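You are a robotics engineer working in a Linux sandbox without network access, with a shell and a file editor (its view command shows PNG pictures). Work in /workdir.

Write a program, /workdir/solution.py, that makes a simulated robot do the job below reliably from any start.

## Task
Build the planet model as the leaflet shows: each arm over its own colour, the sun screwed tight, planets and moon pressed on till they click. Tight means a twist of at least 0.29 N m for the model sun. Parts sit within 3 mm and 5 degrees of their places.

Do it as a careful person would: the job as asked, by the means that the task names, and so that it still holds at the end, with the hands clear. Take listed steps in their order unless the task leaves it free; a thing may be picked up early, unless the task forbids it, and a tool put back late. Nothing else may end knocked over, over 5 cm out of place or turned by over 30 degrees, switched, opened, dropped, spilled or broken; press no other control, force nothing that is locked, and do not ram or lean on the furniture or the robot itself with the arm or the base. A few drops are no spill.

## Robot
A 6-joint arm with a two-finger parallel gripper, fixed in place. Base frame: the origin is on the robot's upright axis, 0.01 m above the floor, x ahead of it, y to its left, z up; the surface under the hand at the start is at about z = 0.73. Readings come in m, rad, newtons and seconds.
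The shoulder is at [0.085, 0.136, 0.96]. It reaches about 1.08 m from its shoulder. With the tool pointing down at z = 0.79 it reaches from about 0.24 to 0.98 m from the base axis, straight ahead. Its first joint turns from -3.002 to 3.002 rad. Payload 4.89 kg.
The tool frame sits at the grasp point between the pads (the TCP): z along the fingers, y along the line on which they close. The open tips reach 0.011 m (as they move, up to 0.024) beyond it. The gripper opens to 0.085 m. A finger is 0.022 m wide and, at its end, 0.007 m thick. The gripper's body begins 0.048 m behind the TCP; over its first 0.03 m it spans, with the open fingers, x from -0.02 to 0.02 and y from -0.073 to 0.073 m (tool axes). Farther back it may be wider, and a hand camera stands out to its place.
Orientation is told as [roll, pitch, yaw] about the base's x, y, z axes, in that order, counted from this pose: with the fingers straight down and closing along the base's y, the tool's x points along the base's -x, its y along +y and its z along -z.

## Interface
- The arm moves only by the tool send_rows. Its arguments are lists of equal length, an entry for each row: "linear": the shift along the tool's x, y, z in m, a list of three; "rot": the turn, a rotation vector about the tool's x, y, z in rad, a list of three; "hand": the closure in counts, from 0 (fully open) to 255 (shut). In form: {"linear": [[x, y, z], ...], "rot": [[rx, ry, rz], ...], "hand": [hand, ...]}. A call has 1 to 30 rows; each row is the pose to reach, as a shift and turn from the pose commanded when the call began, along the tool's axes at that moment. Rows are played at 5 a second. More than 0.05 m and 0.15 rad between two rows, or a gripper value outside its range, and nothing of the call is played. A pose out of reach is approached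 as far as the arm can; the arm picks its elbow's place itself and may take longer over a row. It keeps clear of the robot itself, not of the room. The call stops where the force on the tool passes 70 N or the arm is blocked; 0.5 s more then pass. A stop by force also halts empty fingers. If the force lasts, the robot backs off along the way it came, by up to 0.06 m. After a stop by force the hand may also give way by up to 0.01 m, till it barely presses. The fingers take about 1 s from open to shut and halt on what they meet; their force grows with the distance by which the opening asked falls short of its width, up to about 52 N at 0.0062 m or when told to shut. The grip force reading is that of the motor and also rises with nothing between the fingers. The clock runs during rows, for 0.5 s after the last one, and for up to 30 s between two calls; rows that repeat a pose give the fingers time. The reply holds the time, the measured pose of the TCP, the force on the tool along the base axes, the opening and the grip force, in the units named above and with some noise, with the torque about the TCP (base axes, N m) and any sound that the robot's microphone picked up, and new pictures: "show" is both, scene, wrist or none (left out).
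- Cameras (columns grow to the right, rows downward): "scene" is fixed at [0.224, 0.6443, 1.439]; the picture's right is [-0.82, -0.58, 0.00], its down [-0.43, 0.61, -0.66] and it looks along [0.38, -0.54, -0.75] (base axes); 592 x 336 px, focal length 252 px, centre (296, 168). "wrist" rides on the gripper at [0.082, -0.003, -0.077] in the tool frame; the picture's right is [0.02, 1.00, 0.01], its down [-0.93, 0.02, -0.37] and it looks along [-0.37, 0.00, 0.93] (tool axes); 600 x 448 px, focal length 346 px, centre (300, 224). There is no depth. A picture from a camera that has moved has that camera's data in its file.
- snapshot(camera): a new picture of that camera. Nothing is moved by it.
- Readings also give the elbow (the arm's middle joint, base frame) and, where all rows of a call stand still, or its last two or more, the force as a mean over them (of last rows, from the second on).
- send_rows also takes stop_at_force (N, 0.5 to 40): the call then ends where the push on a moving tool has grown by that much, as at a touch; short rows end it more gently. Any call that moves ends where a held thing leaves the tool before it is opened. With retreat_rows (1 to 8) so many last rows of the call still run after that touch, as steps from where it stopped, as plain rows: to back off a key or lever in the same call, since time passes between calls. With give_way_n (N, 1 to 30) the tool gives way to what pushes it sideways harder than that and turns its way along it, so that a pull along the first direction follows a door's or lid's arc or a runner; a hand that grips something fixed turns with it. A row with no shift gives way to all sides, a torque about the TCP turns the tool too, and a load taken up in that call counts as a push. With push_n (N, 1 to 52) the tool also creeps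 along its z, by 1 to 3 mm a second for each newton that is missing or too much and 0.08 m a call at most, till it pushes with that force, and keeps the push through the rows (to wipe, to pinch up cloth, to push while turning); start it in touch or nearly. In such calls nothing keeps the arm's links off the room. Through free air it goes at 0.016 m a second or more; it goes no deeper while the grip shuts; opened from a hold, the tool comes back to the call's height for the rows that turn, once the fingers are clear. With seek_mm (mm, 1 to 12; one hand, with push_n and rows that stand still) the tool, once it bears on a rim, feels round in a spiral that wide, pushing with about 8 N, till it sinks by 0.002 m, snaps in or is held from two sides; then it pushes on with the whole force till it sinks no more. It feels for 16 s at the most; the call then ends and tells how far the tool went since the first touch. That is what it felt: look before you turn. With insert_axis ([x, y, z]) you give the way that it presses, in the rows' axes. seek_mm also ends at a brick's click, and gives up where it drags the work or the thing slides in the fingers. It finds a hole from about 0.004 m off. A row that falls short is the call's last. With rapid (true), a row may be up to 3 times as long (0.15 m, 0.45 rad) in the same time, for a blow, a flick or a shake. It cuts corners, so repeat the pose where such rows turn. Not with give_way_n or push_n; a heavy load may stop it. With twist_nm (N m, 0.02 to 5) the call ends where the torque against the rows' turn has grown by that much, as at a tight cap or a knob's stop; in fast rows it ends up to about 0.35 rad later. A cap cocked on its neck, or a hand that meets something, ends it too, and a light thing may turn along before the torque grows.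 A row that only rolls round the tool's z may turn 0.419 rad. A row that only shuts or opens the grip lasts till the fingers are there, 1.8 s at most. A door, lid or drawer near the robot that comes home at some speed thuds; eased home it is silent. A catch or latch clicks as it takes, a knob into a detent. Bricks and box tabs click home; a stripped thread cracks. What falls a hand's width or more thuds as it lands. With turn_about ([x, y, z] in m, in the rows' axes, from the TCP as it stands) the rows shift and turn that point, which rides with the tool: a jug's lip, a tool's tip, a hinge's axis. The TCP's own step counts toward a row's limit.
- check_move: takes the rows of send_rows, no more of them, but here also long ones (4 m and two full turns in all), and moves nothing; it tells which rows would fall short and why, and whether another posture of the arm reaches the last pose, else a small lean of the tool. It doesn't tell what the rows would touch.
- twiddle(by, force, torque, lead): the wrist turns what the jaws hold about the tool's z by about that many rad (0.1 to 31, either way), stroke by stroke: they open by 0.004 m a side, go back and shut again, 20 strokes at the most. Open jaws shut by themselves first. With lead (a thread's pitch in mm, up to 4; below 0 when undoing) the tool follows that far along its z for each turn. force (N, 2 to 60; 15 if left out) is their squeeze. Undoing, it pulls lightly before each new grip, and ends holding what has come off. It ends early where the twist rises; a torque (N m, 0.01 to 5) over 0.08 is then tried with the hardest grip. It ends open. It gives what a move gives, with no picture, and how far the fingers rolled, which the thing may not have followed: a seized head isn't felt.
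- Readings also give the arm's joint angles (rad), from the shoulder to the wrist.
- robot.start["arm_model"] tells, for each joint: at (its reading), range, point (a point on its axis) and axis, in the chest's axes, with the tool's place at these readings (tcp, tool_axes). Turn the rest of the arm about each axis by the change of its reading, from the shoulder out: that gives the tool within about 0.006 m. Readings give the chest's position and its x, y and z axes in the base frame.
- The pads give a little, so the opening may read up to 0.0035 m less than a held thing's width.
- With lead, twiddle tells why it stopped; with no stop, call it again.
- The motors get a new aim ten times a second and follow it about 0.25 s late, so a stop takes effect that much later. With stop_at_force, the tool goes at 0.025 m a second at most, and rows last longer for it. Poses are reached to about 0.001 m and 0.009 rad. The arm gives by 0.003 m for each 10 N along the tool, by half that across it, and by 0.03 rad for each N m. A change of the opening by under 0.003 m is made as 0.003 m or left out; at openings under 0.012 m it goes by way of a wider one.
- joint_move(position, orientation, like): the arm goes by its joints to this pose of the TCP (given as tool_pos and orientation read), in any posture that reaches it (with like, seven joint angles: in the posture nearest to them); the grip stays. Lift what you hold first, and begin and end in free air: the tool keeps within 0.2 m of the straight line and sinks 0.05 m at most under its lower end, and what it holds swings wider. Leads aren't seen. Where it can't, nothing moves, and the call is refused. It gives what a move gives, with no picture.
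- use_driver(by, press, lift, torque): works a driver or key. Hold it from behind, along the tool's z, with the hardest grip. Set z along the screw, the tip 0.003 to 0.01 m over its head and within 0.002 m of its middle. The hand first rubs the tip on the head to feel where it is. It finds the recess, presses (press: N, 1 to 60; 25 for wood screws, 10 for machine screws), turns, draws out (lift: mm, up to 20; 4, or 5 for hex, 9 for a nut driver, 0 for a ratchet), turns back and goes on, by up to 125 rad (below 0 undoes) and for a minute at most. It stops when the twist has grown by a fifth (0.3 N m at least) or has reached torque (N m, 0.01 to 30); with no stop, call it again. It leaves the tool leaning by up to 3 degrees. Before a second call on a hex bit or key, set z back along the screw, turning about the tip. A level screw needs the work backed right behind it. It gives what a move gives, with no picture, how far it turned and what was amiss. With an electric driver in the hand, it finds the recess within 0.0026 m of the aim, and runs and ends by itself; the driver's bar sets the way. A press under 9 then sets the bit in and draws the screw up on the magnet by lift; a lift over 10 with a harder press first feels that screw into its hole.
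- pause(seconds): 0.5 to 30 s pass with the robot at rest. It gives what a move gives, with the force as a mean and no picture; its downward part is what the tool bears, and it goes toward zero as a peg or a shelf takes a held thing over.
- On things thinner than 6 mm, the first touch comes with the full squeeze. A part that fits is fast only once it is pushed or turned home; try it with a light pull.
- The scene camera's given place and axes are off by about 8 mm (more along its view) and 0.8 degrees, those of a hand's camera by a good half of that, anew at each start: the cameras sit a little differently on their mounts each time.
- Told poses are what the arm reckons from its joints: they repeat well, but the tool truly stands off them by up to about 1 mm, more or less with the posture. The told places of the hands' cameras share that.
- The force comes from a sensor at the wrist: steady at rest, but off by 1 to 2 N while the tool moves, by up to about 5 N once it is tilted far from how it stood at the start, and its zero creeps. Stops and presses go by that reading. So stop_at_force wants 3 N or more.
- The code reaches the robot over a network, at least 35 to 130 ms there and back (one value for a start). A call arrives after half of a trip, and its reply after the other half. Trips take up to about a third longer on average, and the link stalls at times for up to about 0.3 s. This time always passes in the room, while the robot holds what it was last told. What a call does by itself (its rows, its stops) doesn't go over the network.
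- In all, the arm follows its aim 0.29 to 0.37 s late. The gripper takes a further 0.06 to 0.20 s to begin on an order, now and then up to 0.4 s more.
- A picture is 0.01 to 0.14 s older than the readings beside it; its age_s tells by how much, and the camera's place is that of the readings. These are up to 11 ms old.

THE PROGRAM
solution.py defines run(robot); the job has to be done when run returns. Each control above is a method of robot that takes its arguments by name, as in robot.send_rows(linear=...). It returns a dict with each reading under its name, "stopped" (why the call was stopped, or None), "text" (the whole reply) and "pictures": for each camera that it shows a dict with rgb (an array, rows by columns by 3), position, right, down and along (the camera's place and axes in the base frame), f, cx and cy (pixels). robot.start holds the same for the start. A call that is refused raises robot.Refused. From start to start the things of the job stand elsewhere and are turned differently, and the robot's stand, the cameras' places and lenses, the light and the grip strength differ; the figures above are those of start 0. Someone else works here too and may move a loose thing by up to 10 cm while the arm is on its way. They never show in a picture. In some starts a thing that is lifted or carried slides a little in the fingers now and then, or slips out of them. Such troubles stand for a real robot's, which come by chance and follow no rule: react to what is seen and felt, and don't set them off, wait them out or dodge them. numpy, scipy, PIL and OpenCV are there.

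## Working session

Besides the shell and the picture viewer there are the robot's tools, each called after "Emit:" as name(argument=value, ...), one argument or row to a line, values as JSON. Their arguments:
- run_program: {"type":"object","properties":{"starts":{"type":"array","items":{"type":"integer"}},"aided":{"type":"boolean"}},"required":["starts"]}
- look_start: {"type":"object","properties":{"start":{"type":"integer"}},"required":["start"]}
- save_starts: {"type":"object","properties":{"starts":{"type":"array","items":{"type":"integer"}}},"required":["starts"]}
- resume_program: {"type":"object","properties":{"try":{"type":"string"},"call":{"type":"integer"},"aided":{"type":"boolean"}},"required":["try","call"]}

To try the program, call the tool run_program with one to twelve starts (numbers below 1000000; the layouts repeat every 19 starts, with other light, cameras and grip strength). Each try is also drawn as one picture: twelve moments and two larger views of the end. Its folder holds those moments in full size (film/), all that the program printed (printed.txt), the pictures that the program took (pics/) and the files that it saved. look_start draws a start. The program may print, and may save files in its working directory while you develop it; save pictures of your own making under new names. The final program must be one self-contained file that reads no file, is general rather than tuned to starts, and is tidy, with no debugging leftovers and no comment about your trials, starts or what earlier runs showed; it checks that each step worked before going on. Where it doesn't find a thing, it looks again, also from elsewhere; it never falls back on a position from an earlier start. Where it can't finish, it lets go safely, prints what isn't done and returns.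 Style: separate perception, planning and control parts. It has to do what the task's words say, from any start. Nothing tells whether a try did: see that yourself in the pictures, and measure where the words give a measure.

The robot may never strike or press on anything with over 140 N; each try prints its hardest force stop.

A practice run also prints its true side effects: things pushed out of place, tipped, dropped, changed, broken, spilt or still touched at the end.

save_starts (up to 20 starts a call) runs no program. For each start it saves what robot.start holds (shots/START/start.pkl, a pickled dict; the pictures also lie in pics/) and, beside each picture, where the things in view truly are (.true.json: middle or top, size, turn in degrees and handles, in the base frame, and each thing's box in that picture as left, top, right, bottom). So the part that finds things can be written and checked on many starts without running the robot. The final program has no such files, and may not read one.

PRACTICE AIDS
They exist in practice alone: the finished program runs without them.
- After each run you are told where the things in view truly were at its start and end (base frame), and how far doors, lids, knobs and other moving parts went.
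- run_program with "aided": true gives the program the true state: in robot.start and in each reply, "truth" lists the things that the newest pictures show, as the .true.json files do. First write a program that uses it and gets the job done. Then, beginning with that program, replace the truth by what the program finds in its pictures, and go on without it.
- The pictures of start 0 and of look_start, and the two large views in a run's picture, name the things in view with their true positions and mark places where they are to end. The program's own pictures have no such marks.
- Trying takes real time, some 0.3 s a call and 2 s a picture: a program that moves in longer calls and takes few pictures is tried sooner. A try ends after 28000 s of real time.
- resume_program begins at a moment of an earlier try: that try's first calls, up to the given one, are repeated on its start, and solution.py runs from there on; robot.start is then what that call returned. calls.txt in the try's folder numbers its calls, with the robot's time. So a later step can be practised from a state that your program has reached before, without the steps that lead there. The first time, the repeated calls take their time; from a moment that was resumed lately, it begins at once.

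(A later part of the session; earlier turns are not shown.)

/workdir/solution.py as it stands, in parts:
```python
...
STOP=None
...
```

View /workdir/tmp/m.png

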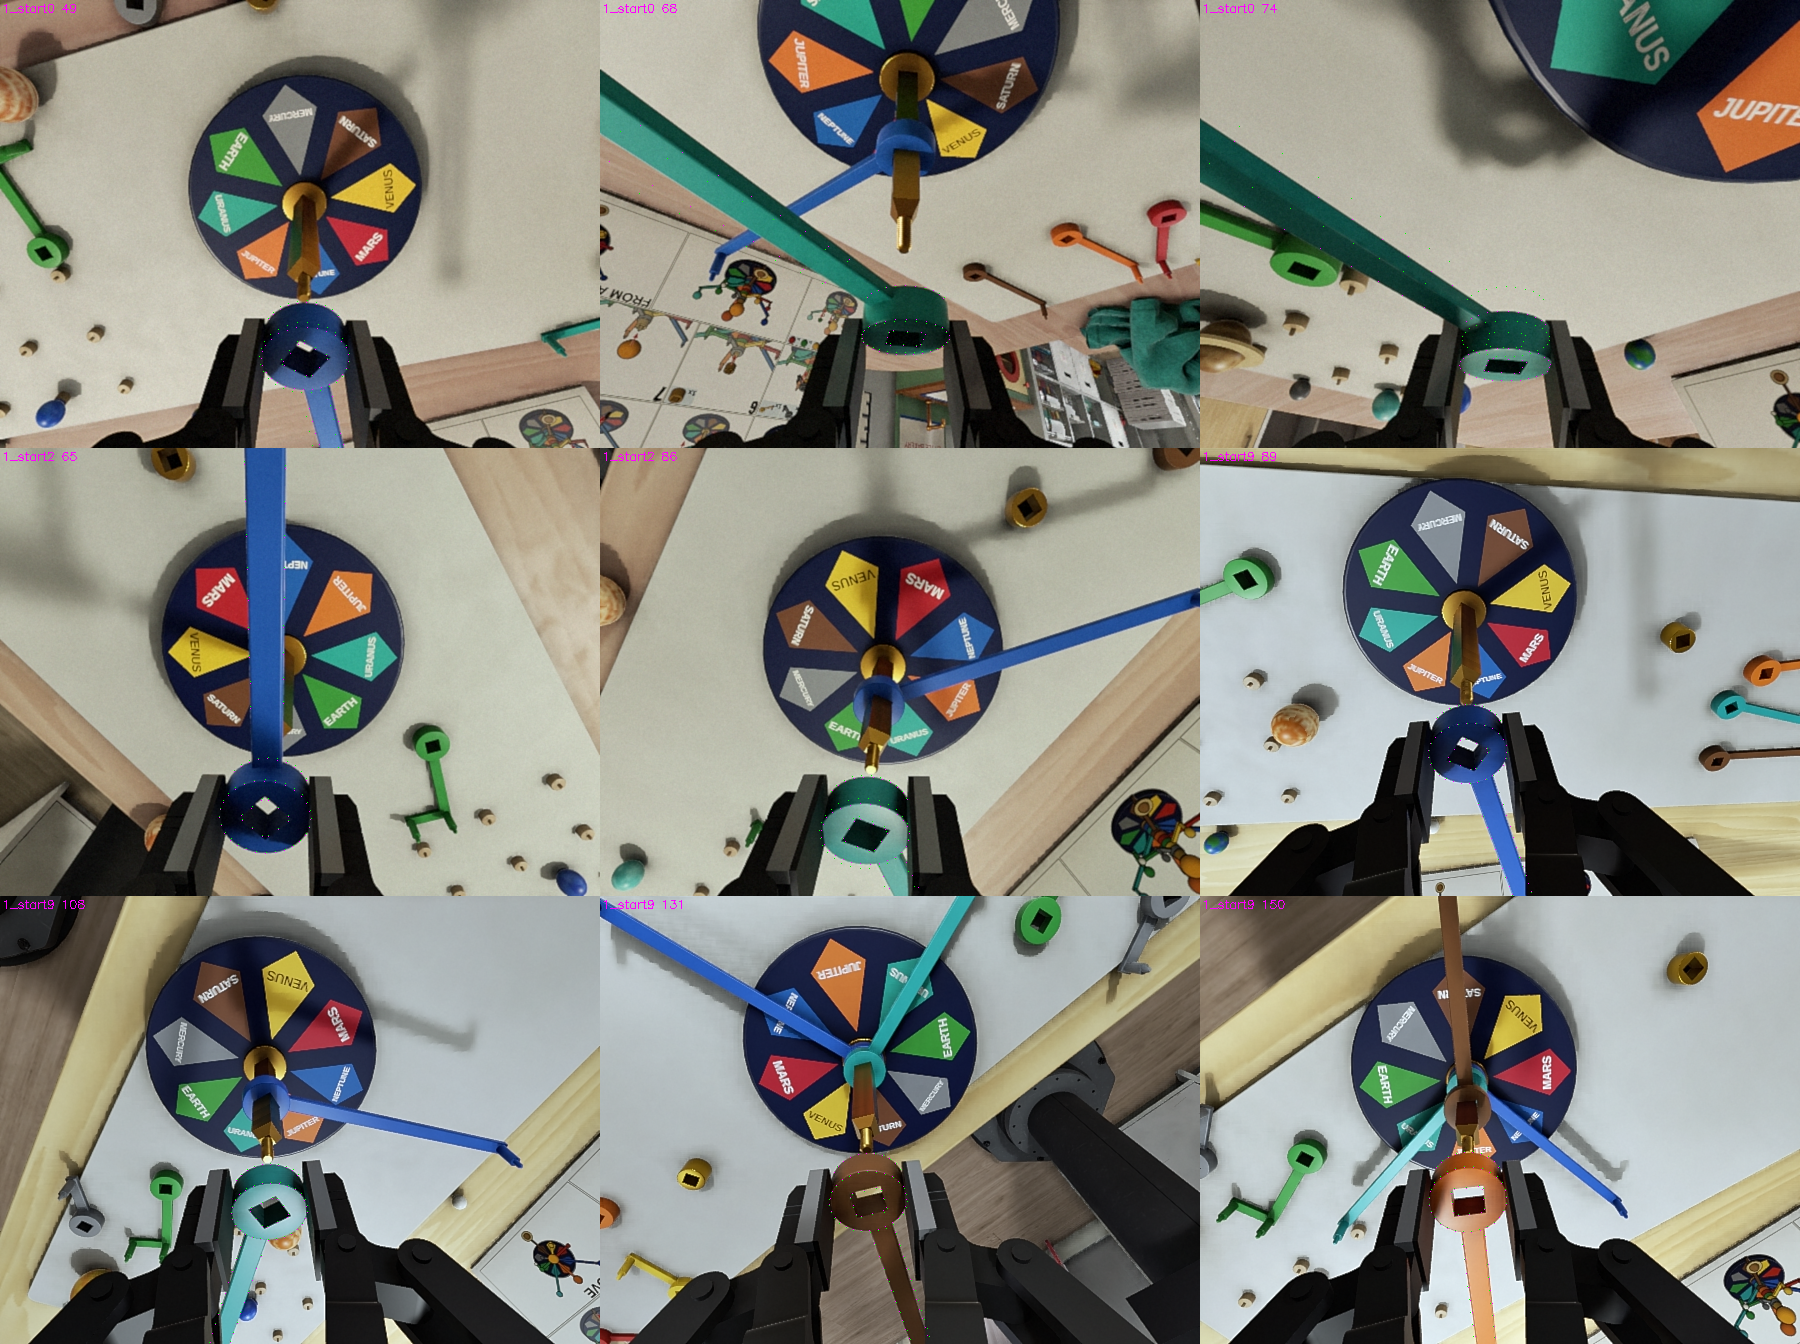

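```bash
cd /workdir && cat > dev/lg.sh <<'E'
#!/bin/bash
# lg.sh RUN FROM TO [width]
grep -v "route\|refresh (\|locate ((" /workdir/runs/$1/log.txt | awk -v a=$2 -v b=$3 '$1>=a && $1<=b' | sed 's/stopped in row \([0-9]*\): \(.\{28\}\)[^[]*\[.stopped[^,]*/STOP\1 \2 /; s/stop_at_force/saf/' | cut -c1-${4:-200}
E
chmod +x dev/lg.sh; dev/lg.sh 021_start2 98 145 | grep -v "     \. .* 133 "; echo; dev/lg.sh 021_start9 240 345 230
```

```text
  98  228.7     . 21 137  [0.7406, 0.471, 0.8135] [-0.012, 0.01, -1.404] F [0.1, 0.2, -0.1] T 0.01 w 0.0392  
  99  229.8     . 2 137 {'show': 'wrist'} [0.7408, 0.4708, 0.8139] [-0.012, 0.01, -1.404] F [0.2, 0.0, 0.2] T 0.01 w 0.0392  
  99  229.8 confirm (brown arm <739.1 470.9 746.4 y89.6 t1.0> v99) -> <739.6 470.7 746.4 y89.7 t1.0>  TRUE@99 [0.74, 0.535, 0.76] y90.0 t0 z[0.747, 0.774]
 100  232.4     . 9 137 {'saf': 5} [0.7403, 0.47, 0.7722] [-0.012, 0.01, -1.404] F [0.0, -0.2, -0.2] T 0.0 w 0.0392  
 101  234.3     . 2 255  [0.7404, 0.4701, 0.7718] [-0.012, 0.01, -1.404] F [-0.1, 0.2, 0.1] T -0.02 w 0.0272  
 102  235.9     . 4 255  [0.7413, 0.4699, 0.8138] [-0.012, 0.01, -1.404] F [-0.3, -0.3, -0.3] T -0.02 w 0.0272  
 103  237.1     . 2 255  [0.7415, 0.47, 0.8665] [-0.014, 0.01, -1.403] F [0.1, -0.3, -0.4] T -0.02 w 0.0272  
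 104  238.3     . 13 255  [0.7266, 0.4261, 0.8806] [-0.003, 0.007, -1.058] F [0.3, 0.2, -0.3] T 0.01 w 0.0 stopped in row 3: the held thing left the tool; the commanded pose is  ['heard: thud', 'stopp
 104  238.3 PRINT brown arm: it slipped out of the fingers
 104  238.3 > install ( brown arm)
 105  239.3     . 1 255  [0.7261, 0.4262, 0.9075] [-0.005, 0.005, -1.06] F [0.1, -0.3, -0.3] T 0.0 w 0.0  
 106  241.4     . 7 255  [0.6666, 0.3822, 0.9078] [0.602, -0.163, -0.869] F [1.8, 1.1, -2.1] T -0.03 w 0.0  
 107  242.6     . 2 255  [0.6667, 0.3826, 0.8472] [0.6, -0.161, -0.869] F [1.2, 0.6, -2.2] T -0.01 w 0.0  
 108  243.8     . 2 255 {'show': 'wrist'} [0.6666, 0.3826, 0.8474] [0.6, -0.161, -0.869] F [1.3, 1.0, -2.0] T -0.03 w 0.0  
 109  244.8     . 1 255  [0.6664, 0.3824, 0.8677] [0.599, -0.161, -0.869] F [1.6, 0.7, -2.1] T -0.01 w 0.0  
 110  248.2     . 9 255  [0.7908, 0.3409, 0.8675] [-0.014, 0.859, -0.843] F [-0.1, -0.2, 1.3] T -0.02 w 0.0  
 111  249.3     . 1 255  [0.7899, 0.3412, 0.852] [-0.014, 0.859, -0.841] F [0.0, -0.3, 1.3] T -0.01 w 0.0  
 112  250.5     . 2 255 {'show': 'wrist'} [0.7899, 0.3412, 0.8521] [-0.014, 0.859, -0.841] F [-0.1, -0.6, 1.3] T -0.04 w 0.0  
 112  250.5 identify ( brown arm (v108 v112)) -> None  0.00
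 113  252.8     . 3 255  [0.7902, 0.3402, 0.9478] [-0.014, 0.859, -0.843] F [0.2, -0.3, 0.5] T 0.01 w 0.0  
 114  255.7     . 10 255  [0.4728, 0.0845, 0.9468] [-0.351, -0.367, -0.702] F [0.1, -0.2, 0.3] T -0.01 w 0.0  
 115  257.1     . 3 255  [0.4738, 0.0844, 0.8574] [-0.356, -0.367, -0.702] F [-0.1, 0.2, 0.5] T 0.0 w 0.0  
 116  258.3     . 2 255 {'show': 'wrist'} [0.4735, 0.0842, 0.8569] [-0.354, -0.367, -0.702] F [-0.1, 0.1, 0.6] T 0.02 w 0.0  
 117  262.1     . 15 255  [0.4683, -0.0215, 0.8455] [0.475, -0.278, 0.122] F [1.0, 0.9, -0.8] T 0.05 w 0.0  
 118  263.2     . 2 255 {'show': 'wrist'} [0.4681, -0.0214, 0.8455] [0.475, -0.276, 0.122] F [1.1, 0.7, -1.0] T 0.07 w 0.0  
 119  268.2     . 15 255  [0.5945, 0.6156, 0.9504] [-0.019, 0.359, -0.794] F [-0.3, -0.6, 0.2] T -0.04 w 0.0  
 120  270.3     . 2 255 {'show': 'wrist'} [0.5937, 0.6164, 0.9493] [-0.019, 0.359, -0.792] F [-0.5, -0.3, 0.5] T -0.03 w 0.0  
 121  272.8     . 8 255  [0.7758, 0.6067, 0.9504] [-0.019, 0.361, -1.58] F [0.7, 0.3, -1.2] T 0.03 w 0.0  
 122  273.9     . 2 255 {'show': 'wrist'} [0.7757, 0.6071, 0.951] [-0.017, 0.361, -1.578] F [0.5, 0.1, -1.2] T 0.02 w 0.0  
 123  275.7     . 5 255  [0.7753, 0.393, 0.9512] [-0.015, 0.365, -1.578] F [0.7, 0.2, -0.5] T 0.06 w 0.0  
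 124  276.8     . 2 255 {'show': 'wrist'} [0.775, 0.3935, 0.9511] [-0.018, 0.361, -1.578] F [0.3, 0.4, -0.7] T 0.03 w 0.0  
 125  280.6     . 15 255  [0.6155, 0.4343, 0.9511] [-0.016, 0.358, -0.005] F [-0.2, -0.7, 1.0] T -0.04 w 0.0  
 126  281.8     . 2 255 {'show': 'wrist'} [0.6155, 0.4343, 0.9508] [-0.015, 0.359, -0.007] F [-0.2, -0.5, 1.1] T -0.03 w 0.0  
 127  283.8     . 5 255  [0.6138, 0.2197, 0.9515] [-0.014, 0.359, -0.007] F [-0.4, -0.2, 1.2] T 0.0 w 0.0  
 128  285.0     . 2 255 {'show': 'wrist'} [0.6142, 0.2204, 0.9513] [-0.015, 0.359, -0.007] F [-0.4, -0.4, 1.1] T -0.01 w 0.0  
 129  287.4     . 8 255  [0.8118, 0.1879, 0.9508] [-0.021, 0.36, -0.794] F [-0.5, -0.1, 0.4] T -0.03 w 0.0  
 130  288.6     . 2 255 {'show': 'wrist'} [0.8117, 0.188, 0.9504] [-0.021, 0.358, -0.793] F [-0.8, 0.1, 0.5] T -0.04 w 0.0  
 131  291.0     . 8 255  [0.832, 0.0052, 0.9513] [-0.017, 0.358, -0.01] F [-0.9, -0.2, 0.6] T -0.02 w 0.0  
 132  292.2     . 2 255 {'show': 'wrist'} [0.8323, 0.0056, 0.9507] [-0.019, 0.36, -0.012] F [-0.5, -0.2, 0.7] T 0.0 w 0.0  
 133  294.0     . 5 255  [0.6131, 0.0071, 0.9508] [-0.017, 0.356, -0.012] F [-0.2, -0.9, 1.3] T -0.06 w 0.0  
 134  295.2     . 2 255 {'show': 'wrist'} [0.6135, 0.007, 0.9506] [-0.019, 0.359, -0.012] F [-0.4, -1.2, 1.0] T -0.07 w 0.0  
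 135  297.1     . 5 255  [0.6126, -0.2073, 0.9503] [-0.017, 0.359, -0.012] F [0.0, -0.4, 1.0] T 0.0 w 0.0  
 136  298.3     . 2 255 {'show': 'wrist'} [0.6126, -0.2071, 0.9503] [-0.019, 0.36, -0.012] F [-0.3, -0.4, 0.8] T 0.01 w 0.0  
 137  300.6     . 8 255  [0.8102, -0.2402, 0.9505] [-0.019, 0.359, -0.794] F [-0.4, -0.7, 0.4] T -0.03 w 0.0  
 138  301.8     . 2 255 {'show': 'wrist'} [0.8101, -0.2402, 0.9506] [-0.017, 0.36, -0.792] F [-0.6, -0.6, 0.6] T -0.03 w 0.0  
 139  306.6     . 15 255  [0.6746, 0.4006, 0.9469] [0.602, -0.157, -0.588] F [1.5, 0.9, -2.0] T 0.02 w 0.0  
 140  307.7     . 2 255  [0.6732, 0.3993, 0.8679] [0.602, -0.157, -0.588] F [1.4, 0.5, -1.6] T 0.06 w 0.0  
 141  308.9     . 2 255 {'show': 'wrist'} [0.6732, 0.3993, 0.8681] [0.602, -0.157, -0.588] F [1.5, 0.8, -1.9] T 0.04 w 0.0  
 142  310.1     . 2 255  [0.673, 0.3991, 0.9473] [0.602, -0.155, -0.588] F [1.1, 1.1, -1.8] T 0.0 w 0.0  
 143  314.5     . 18 255  [0.713, 0.5132, 0.948] [0.335, -0.361, -2.126] F [0.2, -0.1, 0.1] T 0.01 w 0.0  
 144  315.7     . 2 255  [0.7133, 0.5126, 0.8597] [0.335, -0.363, -2.126] F [0.0, -0.6, 0.7] T 0.02 w 0.0  
 145  316.9     . 2 255 {'show': 'wrist'} [0.7134, 0.5126, 0.8597] [0.333, -0.363, -2.124] F [-0.3, -0.3, 0.7] T 0.03 w 0.0  
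 145  316.9 identify ( brown arm (v141 v145)) -> None  0.60
 145  316.9 inspect ( brown arm) -> <738.2 465.0 747.4 y92.4 t0.9> 2.0s TRUE@145 [0.736, 0.528, 0.76] y92.0 t0 z[0.747, 0.774]
 145  316.9 grasp ( brown arm T1 -2.108) -> None 3.5s 
 145  316.9 > rehouse ( brown arm)
 145  316.9 grasp ( brown arm T21 -2.108) -> None 3.4s 
 145  316.9 PRINT brown arm: the hand can't get at it
 145  316.9 > install ( brown arm)

 240  544.0     . 2 135 {'show': 'wrist'} [0.7361, 0.3402, 0.8358] [0.269, -0.232, 2.091] F [-0.5, 0.8, 0.2] T 0.0 w 0.04  
 240  544.0 identify ( sleeve (v238 v240)) -> None  0.72
 240  544.0 inspect ( sleeve) -> <687.9 342.9 741.5 y18.4 t1.2>  TRUE@240 [0.688, 0.343, 0.75] y-71.0 t0 z[0.742, 0.759]
 240  544.0 grasp ( sleeve T4 2.145) -> (<-0.0 0.0 26.4 y-70.0 t180.0> 0.03455)  
 240  544.0 > pick ( sleeve (<-0.0 0.0 26.4 y-70.0 t180.0> 0.03455))
 241  545.5     . 2 151  [0.7361, 0.3402, 0.8357] [0.269, -0.232, 2.091] F [-0.5, 0.8, -0.1] T 0.01 w 0.0351  
 242  547.1     . 4 151  [0.6871, 0.3421, 0.8101] [-0.022, 0.009, 2.238] F [0.0, 0.0, 0.5] T 0.01 w 0.0351  
 243  548.2     . 2 151 {'show': 'wrist'} [0.6867, 0.3414, 0.8101] [-0.021, 0.009, 2.237] F [-0.2, 0.2, 0.7] T 0.01 w 0.0351  
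 243  548.2 confirm (sleeve <687.9 342.9 741.5 y18.4 t1.2> v243) -> <687.7 343.0 741.5 y18.4 t1.2>  TRUE@243 [0.688, 0.343, 0.75] y-71.0 t0 z[0.742, 0.759]
 244  550.8     . 9 151 {'saf': 5} [0.6874, 0.3419, 0.768] [-0.021, 0.009, 2.237] F [-0.1, 0.1, 0.6] T 0.01 w 0.0351  
 245  552.5     . 2 255  [0.6874, 0.3419, 0.7681] [-0.021, 0.009, 2.237] F [-0.1, 0.2, 1.2] T 0.01 w 0.0228  
 246  554.1     . 4 255  [0.6871, 0.3405, 0.8104] [-0.021, 0.009, 2.237] F [-0.1, 0.2, -0.2] T 0.0 w 0.0228  
 247  555.2     . 2 255  [0.6875, 0.3397, 0.8623] [-0.021, 0.009, 2.237] F [-0.1, 0.4, 0.1] T -0.01 w 0.0228  
 248  557.2     . 6 255  [0.6702, 0.1545, 0.9378] [0.001, 0.004, 1.433] F [-0.3, 0.7, 0.1] T -0.01 w 0.0228  
 249  558.4     . 2 255 {'show': 'wrist'} [0.6699, 0.1549, 0.9376] [0.003, 0.004, 1.435] F [-0.4, 0.8, 0.0] T 0.0 w 0.0228  
 249  558.4 measure_held (sleeve <-0.9 0.0 26.6 y-70.3 t179.9> <669.9 154.9 937.6 y-97.8 t179.7> v249) -> <-1.4 -0.0 26.6 y-70.2 t179.9>  TRUE@249 [0.67, 0.155, 0.92] y-117.0 t0 z[0.912, 0.929]
 249  558.4 track_stand (<669.5 156.4 742.0 y17.4 t0.0> v249) -> <669.8 156.5 742.0 y17.4 t0.0>  TRUE@249 [0.669, 0.156, 0.815] y-118.0 t0 z[0.742, 0.889]
 250  559.6     . 2 255  [0.6692, 0.1559, 0.9196] [0.003, 0.004, 1.435] F [0.1, 0.2, 0.6] T 0.01 w 0.0228  
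 251  562.1     . 8 255 {'saf': 20, 'give_way_n': 2} [0.6695, 0.1557, 0.8838] [0.0, 0.002, 1.433] F [-0.2, 0.0, 1.8] T 0.01 w 0.0228  
 251  562.1 lower ( <669.8 156.5 858.3 y-27.6 t0.0> 0.03459 20 0.005) -> -0.001106  end<669.7 157.0 857.2 y-27.6 t0.0>
 252  563.7     . 2 151  [0.6693, 0.1556, 0.8828] [0.0, 0.002, 1.433] F [0.1, 0.1, 0.8] T 0.0 w 0.0344  
 253  565.4     . 5 151  [0.6689, 0.1557, 0.9355] [0.0, 0.002, 1.433] F [-0.1, 0.1, 0.1] T -0.01 w 0.0344  
 254  566.8     . 3 151  [0.6746, 0.0918, 0.9767] [-0.04, -0.298, 1.393] F [-1.0, 0.6, 0.2] T -0.07 w 0.0344  
 255  568.0     . 2 151 {'show': 'wrist'} [0.6746, 0.0919, 0.9768] [-0.04, -0.298, 1.393] F [-1.2, 0.6, 0.2] T -0.09 w 0.0344  
 255  568.0 track_stand (<669.8 156.5 742.0 y17.4 t0.0> v255) -> <669.6 156.3 742.0 y17.4 t0.0>  TRUE@255 [0.669, 0.156, 0.815] y-118.0 t0 z[0.742, 0.889]
 255  568.0 shows_mounted (sleeve <669.6 156.3 858.3 y152.4 t0.0> 0 v255) -> True  TRUE@255 [0.669, 0.156, 0.866] y-117.0 t0 z[0.857, 0.875]
 255  568.0 grasp ( Jupiter T24 0 [485]) -> (<0.0 0.0 16.2 y-180.0 t180.0> 0.04749)  
 255  568.0 > install ( sun)
 256  570.9     . 7 151  [0.6601, -0.1823, 0.8427] [-0.035, -0.304, 1.34] F [-1.0, 0.2, 0.4] T -0.07 w 0.0344  
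 257  572.0     . 2 151 {'show': 'wrist'} [0.66, -0.1821, 0.8426] [-0.035, -0.3, 1.34] F [-1.0, 0.6, 0.6] T -0.08 w 0.0344  
 258  576.4     . 16 151  [0.6427, -0.1056, 0.838] [-0.756, 0.038, 0.137] F [1.4, -0.4, 0.3] T -0.07 w 0.0344  
 259  577.6     . 2 151 {'show': 'wrist'} [0.6426, -0.1055, 0.8379] [-0.756, 0.038, 0.138] F [1.4, -0.3, 0.1] T -0.07 w 0.0344  
 260  584.0     . 27 151  [0.6836, -0.152, 0.8431] [-0.499, -0.185, -2.375] F [-1.5, 1.7, -0.3] T -0.01 w 0.0344  
 261  585.1     . 2 151 {'show': 'wrist'} [0.6837, -0.1518, 0.8432] [-0.501, -0.185, -2.377] F [-1.2, 2.0, -0.2] T 0.03 w 0.0344  
 261  585.1 identify ( sun (v257 v259 v261)) -> None  0.68
 261  585.1 orient_ball (sun <652.9 -148.9 763.1 y0.0 t0.0> (v257 v259 v261) <753.9 18.3 742.0 y-88.4 t0.0>) -> (<652.9 -148.9 763.1 y0.0 t0.0> 0.65)  TRUE@261 [0.653, -0.149, 0.764] y-121.0 t0 z[0.742, 0.786]
 261  585.1 inspect ( sun) -> <652.9 -148.9 763.1 y0.0 t0.0> 1.4s TRUE@261 [0.653, -0.149, 0.764] y-121.0 t0 z[0.742, 0.786]
 261  585.1 grasp ( sun T24 -2.419) -> (<0.0 0.0 12.7 y40.0 t180.0> 0.05749)  
 261  585.1 > pick ( sun (<0.0 0.0 12.7 y40.0 t180.0> 0.05749))
 262  586.8     . 2 83  [0.6837, -0.1518, 0.8432] [-0.501, -0.185, -2.377] F [-0.9, 1.8, -0.4] T 0.03 w 0.0573  
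 263  588.5     . 4 83  [0.653, -0.1482, 0.8184] [0.0, -0.002, -2.444] F [0.2, 0.5, 0.6] T -0.01 w 0.0573  
 264  589.7     . 2 83 {'show': 'wrist'} [0.6532, -0.1481, 0.8185] [0.002, -0.002, -2.444] F [0.2, 0.3, 0.7] T -0.01 w 0.0573  
 264  589.7 confirm (sun <652.9 -148.9 763.1 y0.0 t0.0> v264) -> <652.9 -148.9 763.1 y0.0 t0.0>  TRUE@264 [0.653, -0.149, 0.764] y-121.0 t0 z[0.742, 0.786]
 265  592.3     . 9 83 {'saf': 5} [0.6528, -0.1487, 0.7753] [0.002, -0.002, -2.444] F [-0.3, 0.2, 0.7] T 0.01 w 0.0573  
 266  594.1     . 2 255  [0.6528, -0.1487, 0.7756] [0.002, -0.002, -2.444] F [-0.5, 0.1, 0.9] T 0.01 w 0.0444  
 267  595.6     . 4 255  [0.6522, -0.1489, 0.8175] [0.002, -0.002, -2.444] F [0.2, 0.4, -0.1] T -0.01 w 0.0444  
 268  598.0     . 8 255  [0.6699, 0.1565, 0.9508] [-0.002, -0.009, -2.402] F [-0.2, 0.1, 0.0] T -0.01 w 0.044  
 269  599.1     . 2 255 {'show': 'wrist'} [0.6699, 0.1562, 0.9506] [-0.002, -0.007, -2.403] F [-0.4, -0.2, 0.2] T -0.01 w 0.044  
 269  599.1 measure_held (sun <-0.0 0.0 12.5 y40.0 t179.8> <669.9 156.2 950.6 y42.3 t179.6> v269) -> <0.2 0.2 11.7 y40.0 t179.8>  TRUE@264 [0.653, -0.149, 0.764] y-121.0 t0 z[0.742, 0.786]
 269  599.1 track_stand (<669.6 156.3 742.0 y17.4 t0.0> v269) -> <669.8 156.6 742.0 y17.4 t0.0>  TRUE@269 [0.669, 0.156, 0.815] y-118.0 t0 z[0.742, 0.889]
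 270  602.7     . 14 255  [0.6699, 0.1564, 0.9503] [0.003, 0.003, 2.932] F [-0.2, 0.1, 0.2] T 0.01 w 0.044  
 271  604.0     . 3 255  [0.6701, 0.1562, 0.9233] [0.003, 0.003, 2.931] F [-0.2, 0.5, 0.5] T 0.0 w 0.044  
 272  605.9     . 17 255 {'saf': 4} [0.6691, 0.1561, 0.9206] [0.003, 0.003, 2.931] F [-0.7, 0.2, 0.2] T -0.01 w 0.044 STOP7 the force on the tool change , as far along as the tool got"]
 272  605.9 lower ( <669.8 156.6 896.7 y-52.0 t0.3> 0.01593 4 0.001) -> 0.0122  end<669.2 155.9 908.9 y-52.0 t0.3>
 273  606.9     . 1 255  [0.6717, 0.1577, 0.9245] [0.003, 0.005, 2.931] F [-0.2, 0.5, 0.0] T 0.0 w 0.044  
 274  608.7     . 19 255 {'saf': 4} [0.6712, 0.1574, 0.9228] [0.003, 0.003, 2.931] F [0.1, 0.1, 1.2] T 0.0 w 0.044 STOP6 the force on the tool change , as far along as the tool got"]
 274  608.7 lower ( <670.7 156.6 896.7 y-52.0 t0.3> 0.01593 4 0.001) -> 0.0144  end<671.3 157.2 911.1 y-52.0 t0.3>
 275  609.7     . 1 255  [0.6702, 0.1569, 0.9237] [0.003, 0.003, 2.931] F [-0.1, 0.2, 0.1] T 0.0 w 0.044  
 276  611.4     . 18 255 {'saf': 4} [0.6693, 0.1567, 0.9217] [0.005, 0.003, 2.931] F [-0.8, -0.2, 0.3] T 0.0 w 0.044 STOP6 the force on the tool change , as far along as the tool got"]
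 276  611.4 lower ( <670.2 157.3 896.7 y-52.0 t0.3> 0.01593 4 0.001) -> 0.0133  end<669.4 156.4 910.0 y-52.0 t0.3>
 277  612.4     . 1 255  [0.67, 0.158, 0.9249] [0.003, 0.003, 2.931] F [-0.4, 0.3, 0.2] T 0.0 w 0.044  
 278  614.1     . 19 255 {'saf': 4} [0.6701, 0.1578, 0.9226] [0.003, 0.003, 2.931] F [-0.1, 0.4, 1.1] T 0.0 w 0.044 STOP6 the force on the tool change , as far along as the tool got"]
 278  614.1 lower ( <669.3 157.3 896.7 y-52.0 t0.3> 0.01593 4 0.001) -> 0.0142  end<670.2 157.6 910.9 y-52.0 t0.3>
 279  615.1     . 1 255  [0.6682, 0.1569, 0.9244] [0.003, 0.003, 2.931] F [-0.3, 0.6, 0.1] T -0.01 w 0.044  
 280  618.2     . 18 255 {'saf': 4} [0.6684, 0.1567, 0.9149] [0.005, 0.003, 2.931] F [0.1, -0.3, 1.4] T 0.0 w 0.044 STOP13 the force on the tool change , as far along as the tool got"]
 280  618.2 lower ( <668.9 156.6 896.7 y-52.0 t0.3> 0.01593 4 0.001) -> 0.006498  end<668.5 156.4 903.2 y-52.0 t0.3>
 281  624.8     . 29 255 {'twist_nm': 0.08} [0.6687, 0.1563, 0.9148] [0.007, 0.002, -2.864] F [0.1, -1.7, 3.2] T 0.01 w 0.044  
 282  626.3     . 2 83  [0.6684, 0.157, 0.914] [0.007, 0.002, -2.864] F [0.0, 0.4, 0.6] T 0.0 w 0.0575  
 283  630.0     . 15 83  [0.6684, 0.1572, 0.9142] [0.002, 0.002, 2.946] F [-0.5, 0.4, 0.7] T 0.0 w 0.0575  
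 284  631.8     . 2 255  [0.6684, 0.1569, 0.9144] [0.002, 0.002, 2.946] F [-0.6, 0.2, 0.9] T 0.0 w 0.0452  
 285  640.5     . 30 255 {'twist_nm': 0.08} [0.6673, 0.1573, 0.9134] [0.002, -0.005, -2.867] F [-4.5, 1.4, 1.6] T 0.02 w 0.0452  
 286  642.3     . 2 83  [0.6672, 0.1574, 0.9135] [0.001, -0.005, -2.871] F [-0.3, -0.3, 0.8] T 0.0 w 0.0575  
 287  646.0     . 15 83  [0.6684, 0.1575, 0.9134] [0.003, -0.002, 2.944] F [-0.2, 0.2, 0.9] T -0.01 w 0.0575  
 288  648.6     . 2 255  [0.6684, 0.1578, 0.9138] [0.002, -0.002, 2.946] F [-0.3, 0.4, 3.1] T -0.01 w 0.0448  
 289  657.4     . 30 255 {'twist_nm': 0.08} [0.6684, 0.1578, 0.9129] [0.0, 0.0, -2.857] F [-2.7, 2.5, 4.0] T 0.02 w 0.0448  
 290  659.3     . 2 83  [0.6684, 0.1579, 0.9129] [0.002, 0.002, -2.857] F [-0.5, 0.3, 1.0] T -0.01 w 0.0575  
 291  663.1     . 15 83  [0.6691, 0.1574, 0.9121] [0.002, 0.005, 2.939] F [-0.4, 0.1, 0.6] T 0.0 w 0.0575  
 292  664.8     . 2 255  [0.6691, 0.1577, 0.9124] [0.0, 0.005, 2.939] F [2.4, 2.0, 0.6] T -0.01 w 0.0448  
 293  672.0     . 30 255 {'twist_nm': 0.08} [0.669, 0.1579, 0.9116] [0.0, 0.002, -2.866] F [0.5, 3.0, 0.8] T 0.01 w 0.0448  
 294  673.5     . 2 83  [0.6684, 0.1572, 0.9118] [0.0, 0.002, -2.866] F [-0.1, 0.0, 1.0] T 0.0 w 0.0573  
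 295  677.2     . 15 83  [0.6685, 0.1573, 0.9118] [0.002, 0.002, 2.941] F [-0.3, -0.1, 0.8] T -0.01 w 0.0575  
 296  679.0     . 2 255  [0.6685, 0.1575, 0.9119] [0.0, 0.002, 2.943] F [-0.1, 0.1, 0.7] T -0.01 w 0.0452  
 297  687.7     . 30 255 {'twist_nm': 0.08} [0.6684, 0.1578, 0.9109] [0.0, 0.002, -2.864] F [-2.3, 2.4, 1.0] T 0.01 w 0.0452  
 298  689.1     . 2 83  [0.6684, 0.1579, 0.9109] [0.0, 0.002, -2.864] F [-0.4, -0.1, 0.6] T -0.01 w 0.0575  
 299  692.8     . 15 83  [0.6687, 0.1575, 0.91] [0.002, 0.004, 2.94] F [-0.2, -0.1, 0.5] T -0.01 w 0.0575  
 300  694.4     . 2 255  [0.6687, 0.1576, 0.9103] [0.0, 0.005, 2.94] F [2.8, 1.9, 0.7] T -0.02 w 0.0452  
 301  701.9     . 30 255 {'twist_nm': 0.08} [0.669, 0.1578, 0.9096] [0.0, 0.004, -2.862] F [2.4, 1.6, 0.8] T 0.02 w 0.0452  
 302  703.4     . 2 83  [0.6683, 0.1573, 0.9098] [0.003, -0.005, -2.864] F [-0.1, 0.1, 0.7] T 0.0 w 0.0573  
 303  707.3     . 15 83  [0.6685, 0.1574, 0.91] [0.0, 0.0, 2.941] F [-0.1, 0.0, 0.7] T -0.01 w 0.0573  
 304  709.0     . 2 255  [0.6685, 0.1576, 0.9103] [-0.002, 0.0, 2.943] F [-0.3, 0.1, 3.4] T 0.0 w 0.0452  
 305  714.8     . 30 255 {'twist_nm': 0.08} [0.6683, 0.1578, 0.9095] [0.0, -0.002, -1.773] F [-0.7, 0.7, 1.6] T -0.12 w 0.0452 STOP26 the torque grew by the amoun 
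 306  716.4     . 2 83  [0.6683, 0.1578, 0.9095] [0.0, -0.002, -1.757] F [-0.1, -0.1, 0.7] T -0.01 w 0.058  
 307  718.9     . 9 83  [0.6683, 0.1579, 0.9095] [0.002, 0.001, 1.54] F [-0.2, 0.0, 0.7] T 0.0 w 0.058  
 308  721.1     . 2 255  [0.6683, 0.1579, 0.9098] [0.002, 0.001, 1.541] F [0.1, 0.2, 0.7] T 0.0 w 0.0448  
 308  721.1 > tighten ()
 309  723.6     . 8 255 {'push_n': 25} [0.6684, 0.1581, 0.9041] [-0.003, 0.002, 1.546] F [-4.5, -0.2, 20.7] T 0.18 w 0.044  
 310  725.0     . 2 255 {'push_n': 25} [0.6684, 0.1582, 0.9016] [-0.002, 0.002, 1.497] F [-4.5, -0.2, 20.7] T 0.23 w 0.044  
 311  726.1     . 2 255 {'push_n': 25} [0.6683, 0.1581, 0.8995] [-0.003, 0.005, 1.447] F [-4.4, 0.1, 20.4] T 0.25 w 0.044  
 312  727.3     . 2 255 {'push_n': 25} [0.6682, 0.1585, 0.8972] [-0.002, 0.004, 1.4] F [-4.4, -0.4, 20.9] T 0.29 w 0.044  
 313  728.4     . 2 255 {'push_n': 25} [0.6683, 0.1581, 0.895] [-0.003, 0.002, 1.353] F [-4.4, -0.5, 20.7] T 0.33 w 0.044  
 314  729.6     . 2 255 {'push_n': 25} [0.6685, 0.1584, 0.8931] [-0.005, 0.005, 1.3] F [-1.1, 1.8, 19.8] T 0.35 w 0.044  
 315  730.7     . 2 255 {'push_n': 25} [0.6688, 0.1583, 0.8907] [-0.005, 0.002, 1.251] F [-1.8, 1.3, 19.4] T 0.37 w 0.0444  
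 316  731.8     . 2 255 {'push_n': 25} [0.6686, 0.1584, 0.8882] [-0.004, 0.0, 1.199] F [-1.9, 1.1, 18.6] T 0.38 w 0.0444  
 317  733.7     . 2 255 {'push_n': 33} [0.6685, 0.1581, 0.8756] [-0.002, 0.002, 1.138] F [-0.5, -0.3, 6.2] T 0.06 w 0.048  
 318  735.0     . 2 255 {'push_n': 33} [0.6685, 0.1578, 0.8751] [-0.003, 0.002, 1.094] F [-6.5, -0.8, 29.5] T 0.14 w 0.048  
 319  736.1     . 2 255 {'push_n': 33} [0.6686, 0.1578, 0.875] [-0.004, -0.002, 1.046] F [-6.6, -1.1, 32.3] T 0.24 w 0.0484  
 320  737.2     . 2 255 {'push_n': 33} [0.6686, 0.1577, 0.8749] [-0.004, 0.002, 0.998] F [-7.3, -0.6, 31.8] T 0.26 w 0.0484  
 321  738.4     . 2 255 {'push_n': 33} [0.6686, 0.1577, 0.8749] [-0.003, 0.0, 0.948] F [-6.8, -0.7, 32.4] T 0.25 w 0.048  
 322  739.5     . 2 255 {'push_n': 33} [0.6687, 0.1577, 0.8748] [-0.004, -0.002, 0.901] F [-6.9, -0.7, 32.7] T 0.23 w 0.048  
 323  740.6     . 2 255 {'push_n': 33} [0.6686, 0.1576, 0.8746] [-0.002, 0.003, 0.848] F [-6.9, -1.0, 32.7] T 0.26 w 0.0476  
 324  741.8     . 2 255 {'push_n': 33} [0.6686, 0.1577, 0.8744] [-0.002, 0.0, 0.8] F [-7.4, -0.8, 34.6] T 0.26 w 0.0476  
 325  742.9     . 2 255 {'push_n': 33} [0.6686, 0.1577, 0.8745] [-0.002, -0.002, 0.754] F [-6.9, -0.8, 32.5] T 0.33 w 0.0476  
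 326  744.1     . 2 255 {'push_n': 33} [0.6685, 0.1577, 0.8745] [0.0, 0.004, 0.698] F [-8.0, -1.4, 32.4] T 0.16 w 0.0476  
 327  745.2     . 2 255 {'push_n': 33} [0.6685, 0.1577, 0.8746] [-0.001, -0.002, 0.649] F [-7.6, -0.8, 32.7] T 0.29 w 0.048  
 328  746.3     . 2 255 {'push_n': 33} [0.6687, 0.1577, 0.8745] [-0.002, -0.007, 0.604] F [-7.7, -1.3, 32.4] T 0.32 w 0.048  
 329  747.5     . 2 255 {'push_n': 33} [0.6687, 0.1577, 0.8745] [-0.002, -0.007, 0.553] F [-7.8, -1.6, 32.6] T 0.3 w 0.048  
 330  748.6     . 2 255 {'push_n': 33} [0.6688, 0.1578, 0.8745] [-0.002, -0.007, 0.497] F [-7.0, -1.2, 31.8] T 0.12 w 0.0476  
 331  749.8     . 2 255 {'push_n': 33} [0.6687, 0.1577, 0.8745] [0.0, 0.0, 0.45] F [-7.2, -0.9, 32.7] T 0.25 w 0.0476  
 332  750.9     . 2 255 {'push_n': 33} [0.6689, 0.1578, 0.8745] [0.0, -0.005, 0.4] F [-8.5, -1.1, 32.1] T 0.25 w 0.0472  
 333  752.0     . 2 255 {'push_n': 33} [0.6688, 0.1577, 0.8746] [-0.001, -0.002, 0.349] F [-5.0, 0.8, 32.0] T 0.34 w 0.0476  
 334  753.2     . 2 255 {'push_n': 33} [0.6689, 0.1578, 0.8746] [0.001, -0.004, 0.3] F [-5.3, 0.8, 32.0] T 0.27 w 0.0476  
 335  754.4     . 2 255 {'push_n': 33} [0.669, 0.1578, 0.8746] [0.0, -0.005, 0.253] F [-5.2, 0.6, 31.6] T 0.35 w 0.0476  
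 336  755.5     . 2 255 {'push_n': 33} [0.6691, 0.1578, 0.8746] [-0.002, -0.01, 0.201] F [-4.7, 0.4, 31.7] T 0.33 w 0.0476  
 337  756.7     . 2 255 {'push_n': 41} [0.6693, 0.1577, 0.8746] [-0.002, -0.01, 0.152] F [-5.7, -1.3, 40.0] T 0.31 w 0.048  
 338  757.8     . 2 255 {'push_n': 41} [0.6699, 0.158, 0.8745] [-0.002, -0.008, 0.097] F [-5.9, -1.4, 41.8] T 0.26 w 0.048  
 339  759.0     . 2 255 {'push_n': 41} [0.6701, 0.1579, 0.8745] [0.0, -0.016, 0.05] F [-2.5, 0.3, 41.6] T 0.31 w 0.048  
 340  761.2     . 2 83  [0.6701, 0.158, 0.8749] [0.0, -0.016, 0.052] F [-0.3, -0.1, 0.7] T -0.01 w 0.0575  
 341  762.7     . 4 83  [0.6692, 0.1579, 0.8985] [-0.002, 0.003, 0.044] F [-0.4, 0.3, 0.0] T -0.01 w 0.0575  
 341  762.7 PRINT The sun is on, but it may not be tight.
 342  764.5     . 2 83  [0.6691, 0.1579, 0.982] [-0.002, 0.003, 0.044] F [-0.6, 0.3, 0.5] T -0.01 w 0.0575  
 343  765.6     . 2 83  [0.6422, 0.1422, 1.02] [-0.049, 0.0, 0.011] F [0.1, 0.2, 0.4] T -0.01 w 0.0575  
 344  766.7     . 2 83 {'show': 'wrist'} [0.6424, 0.1423, 1.0198] [-0.05, 0.002, 0.011] F [0.1, 0.4, 0.3] T 0.0 w 0.0575  
 344  766.7 track_stand (<669.8 156.6 742.0 y17.4 t0.0> v344) -> <668.9 157.6 742.0 y14.9 t0.0>  TRUE@344 [0.669, 0.158, 0.815] y-120.0 t0 z[0.742, 0.889]
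 344  766.7 shows_mounted (sun <668.9 157.6 896.7 y149.9 t0.0> 0 v344) -> True  TRUE@264 [0.653, -0.149, 0.764] y-121.0 t0 z[0.742, 0.786]
 344  766.7 grasp ( Jupiter T24 0 [485]) -> (<0.0 0.0 16.2 y-180.0 t180.0> 0.04749)  
 344  766.7 > install ( Jupiter)
 345  769.1     . 7 83  [0.7841, 0.0051, 0.8239] [-0.052, 0.004, -0.025] F [-0.1, 0.5, 0.9] T 0.01 w 0.0575  
```

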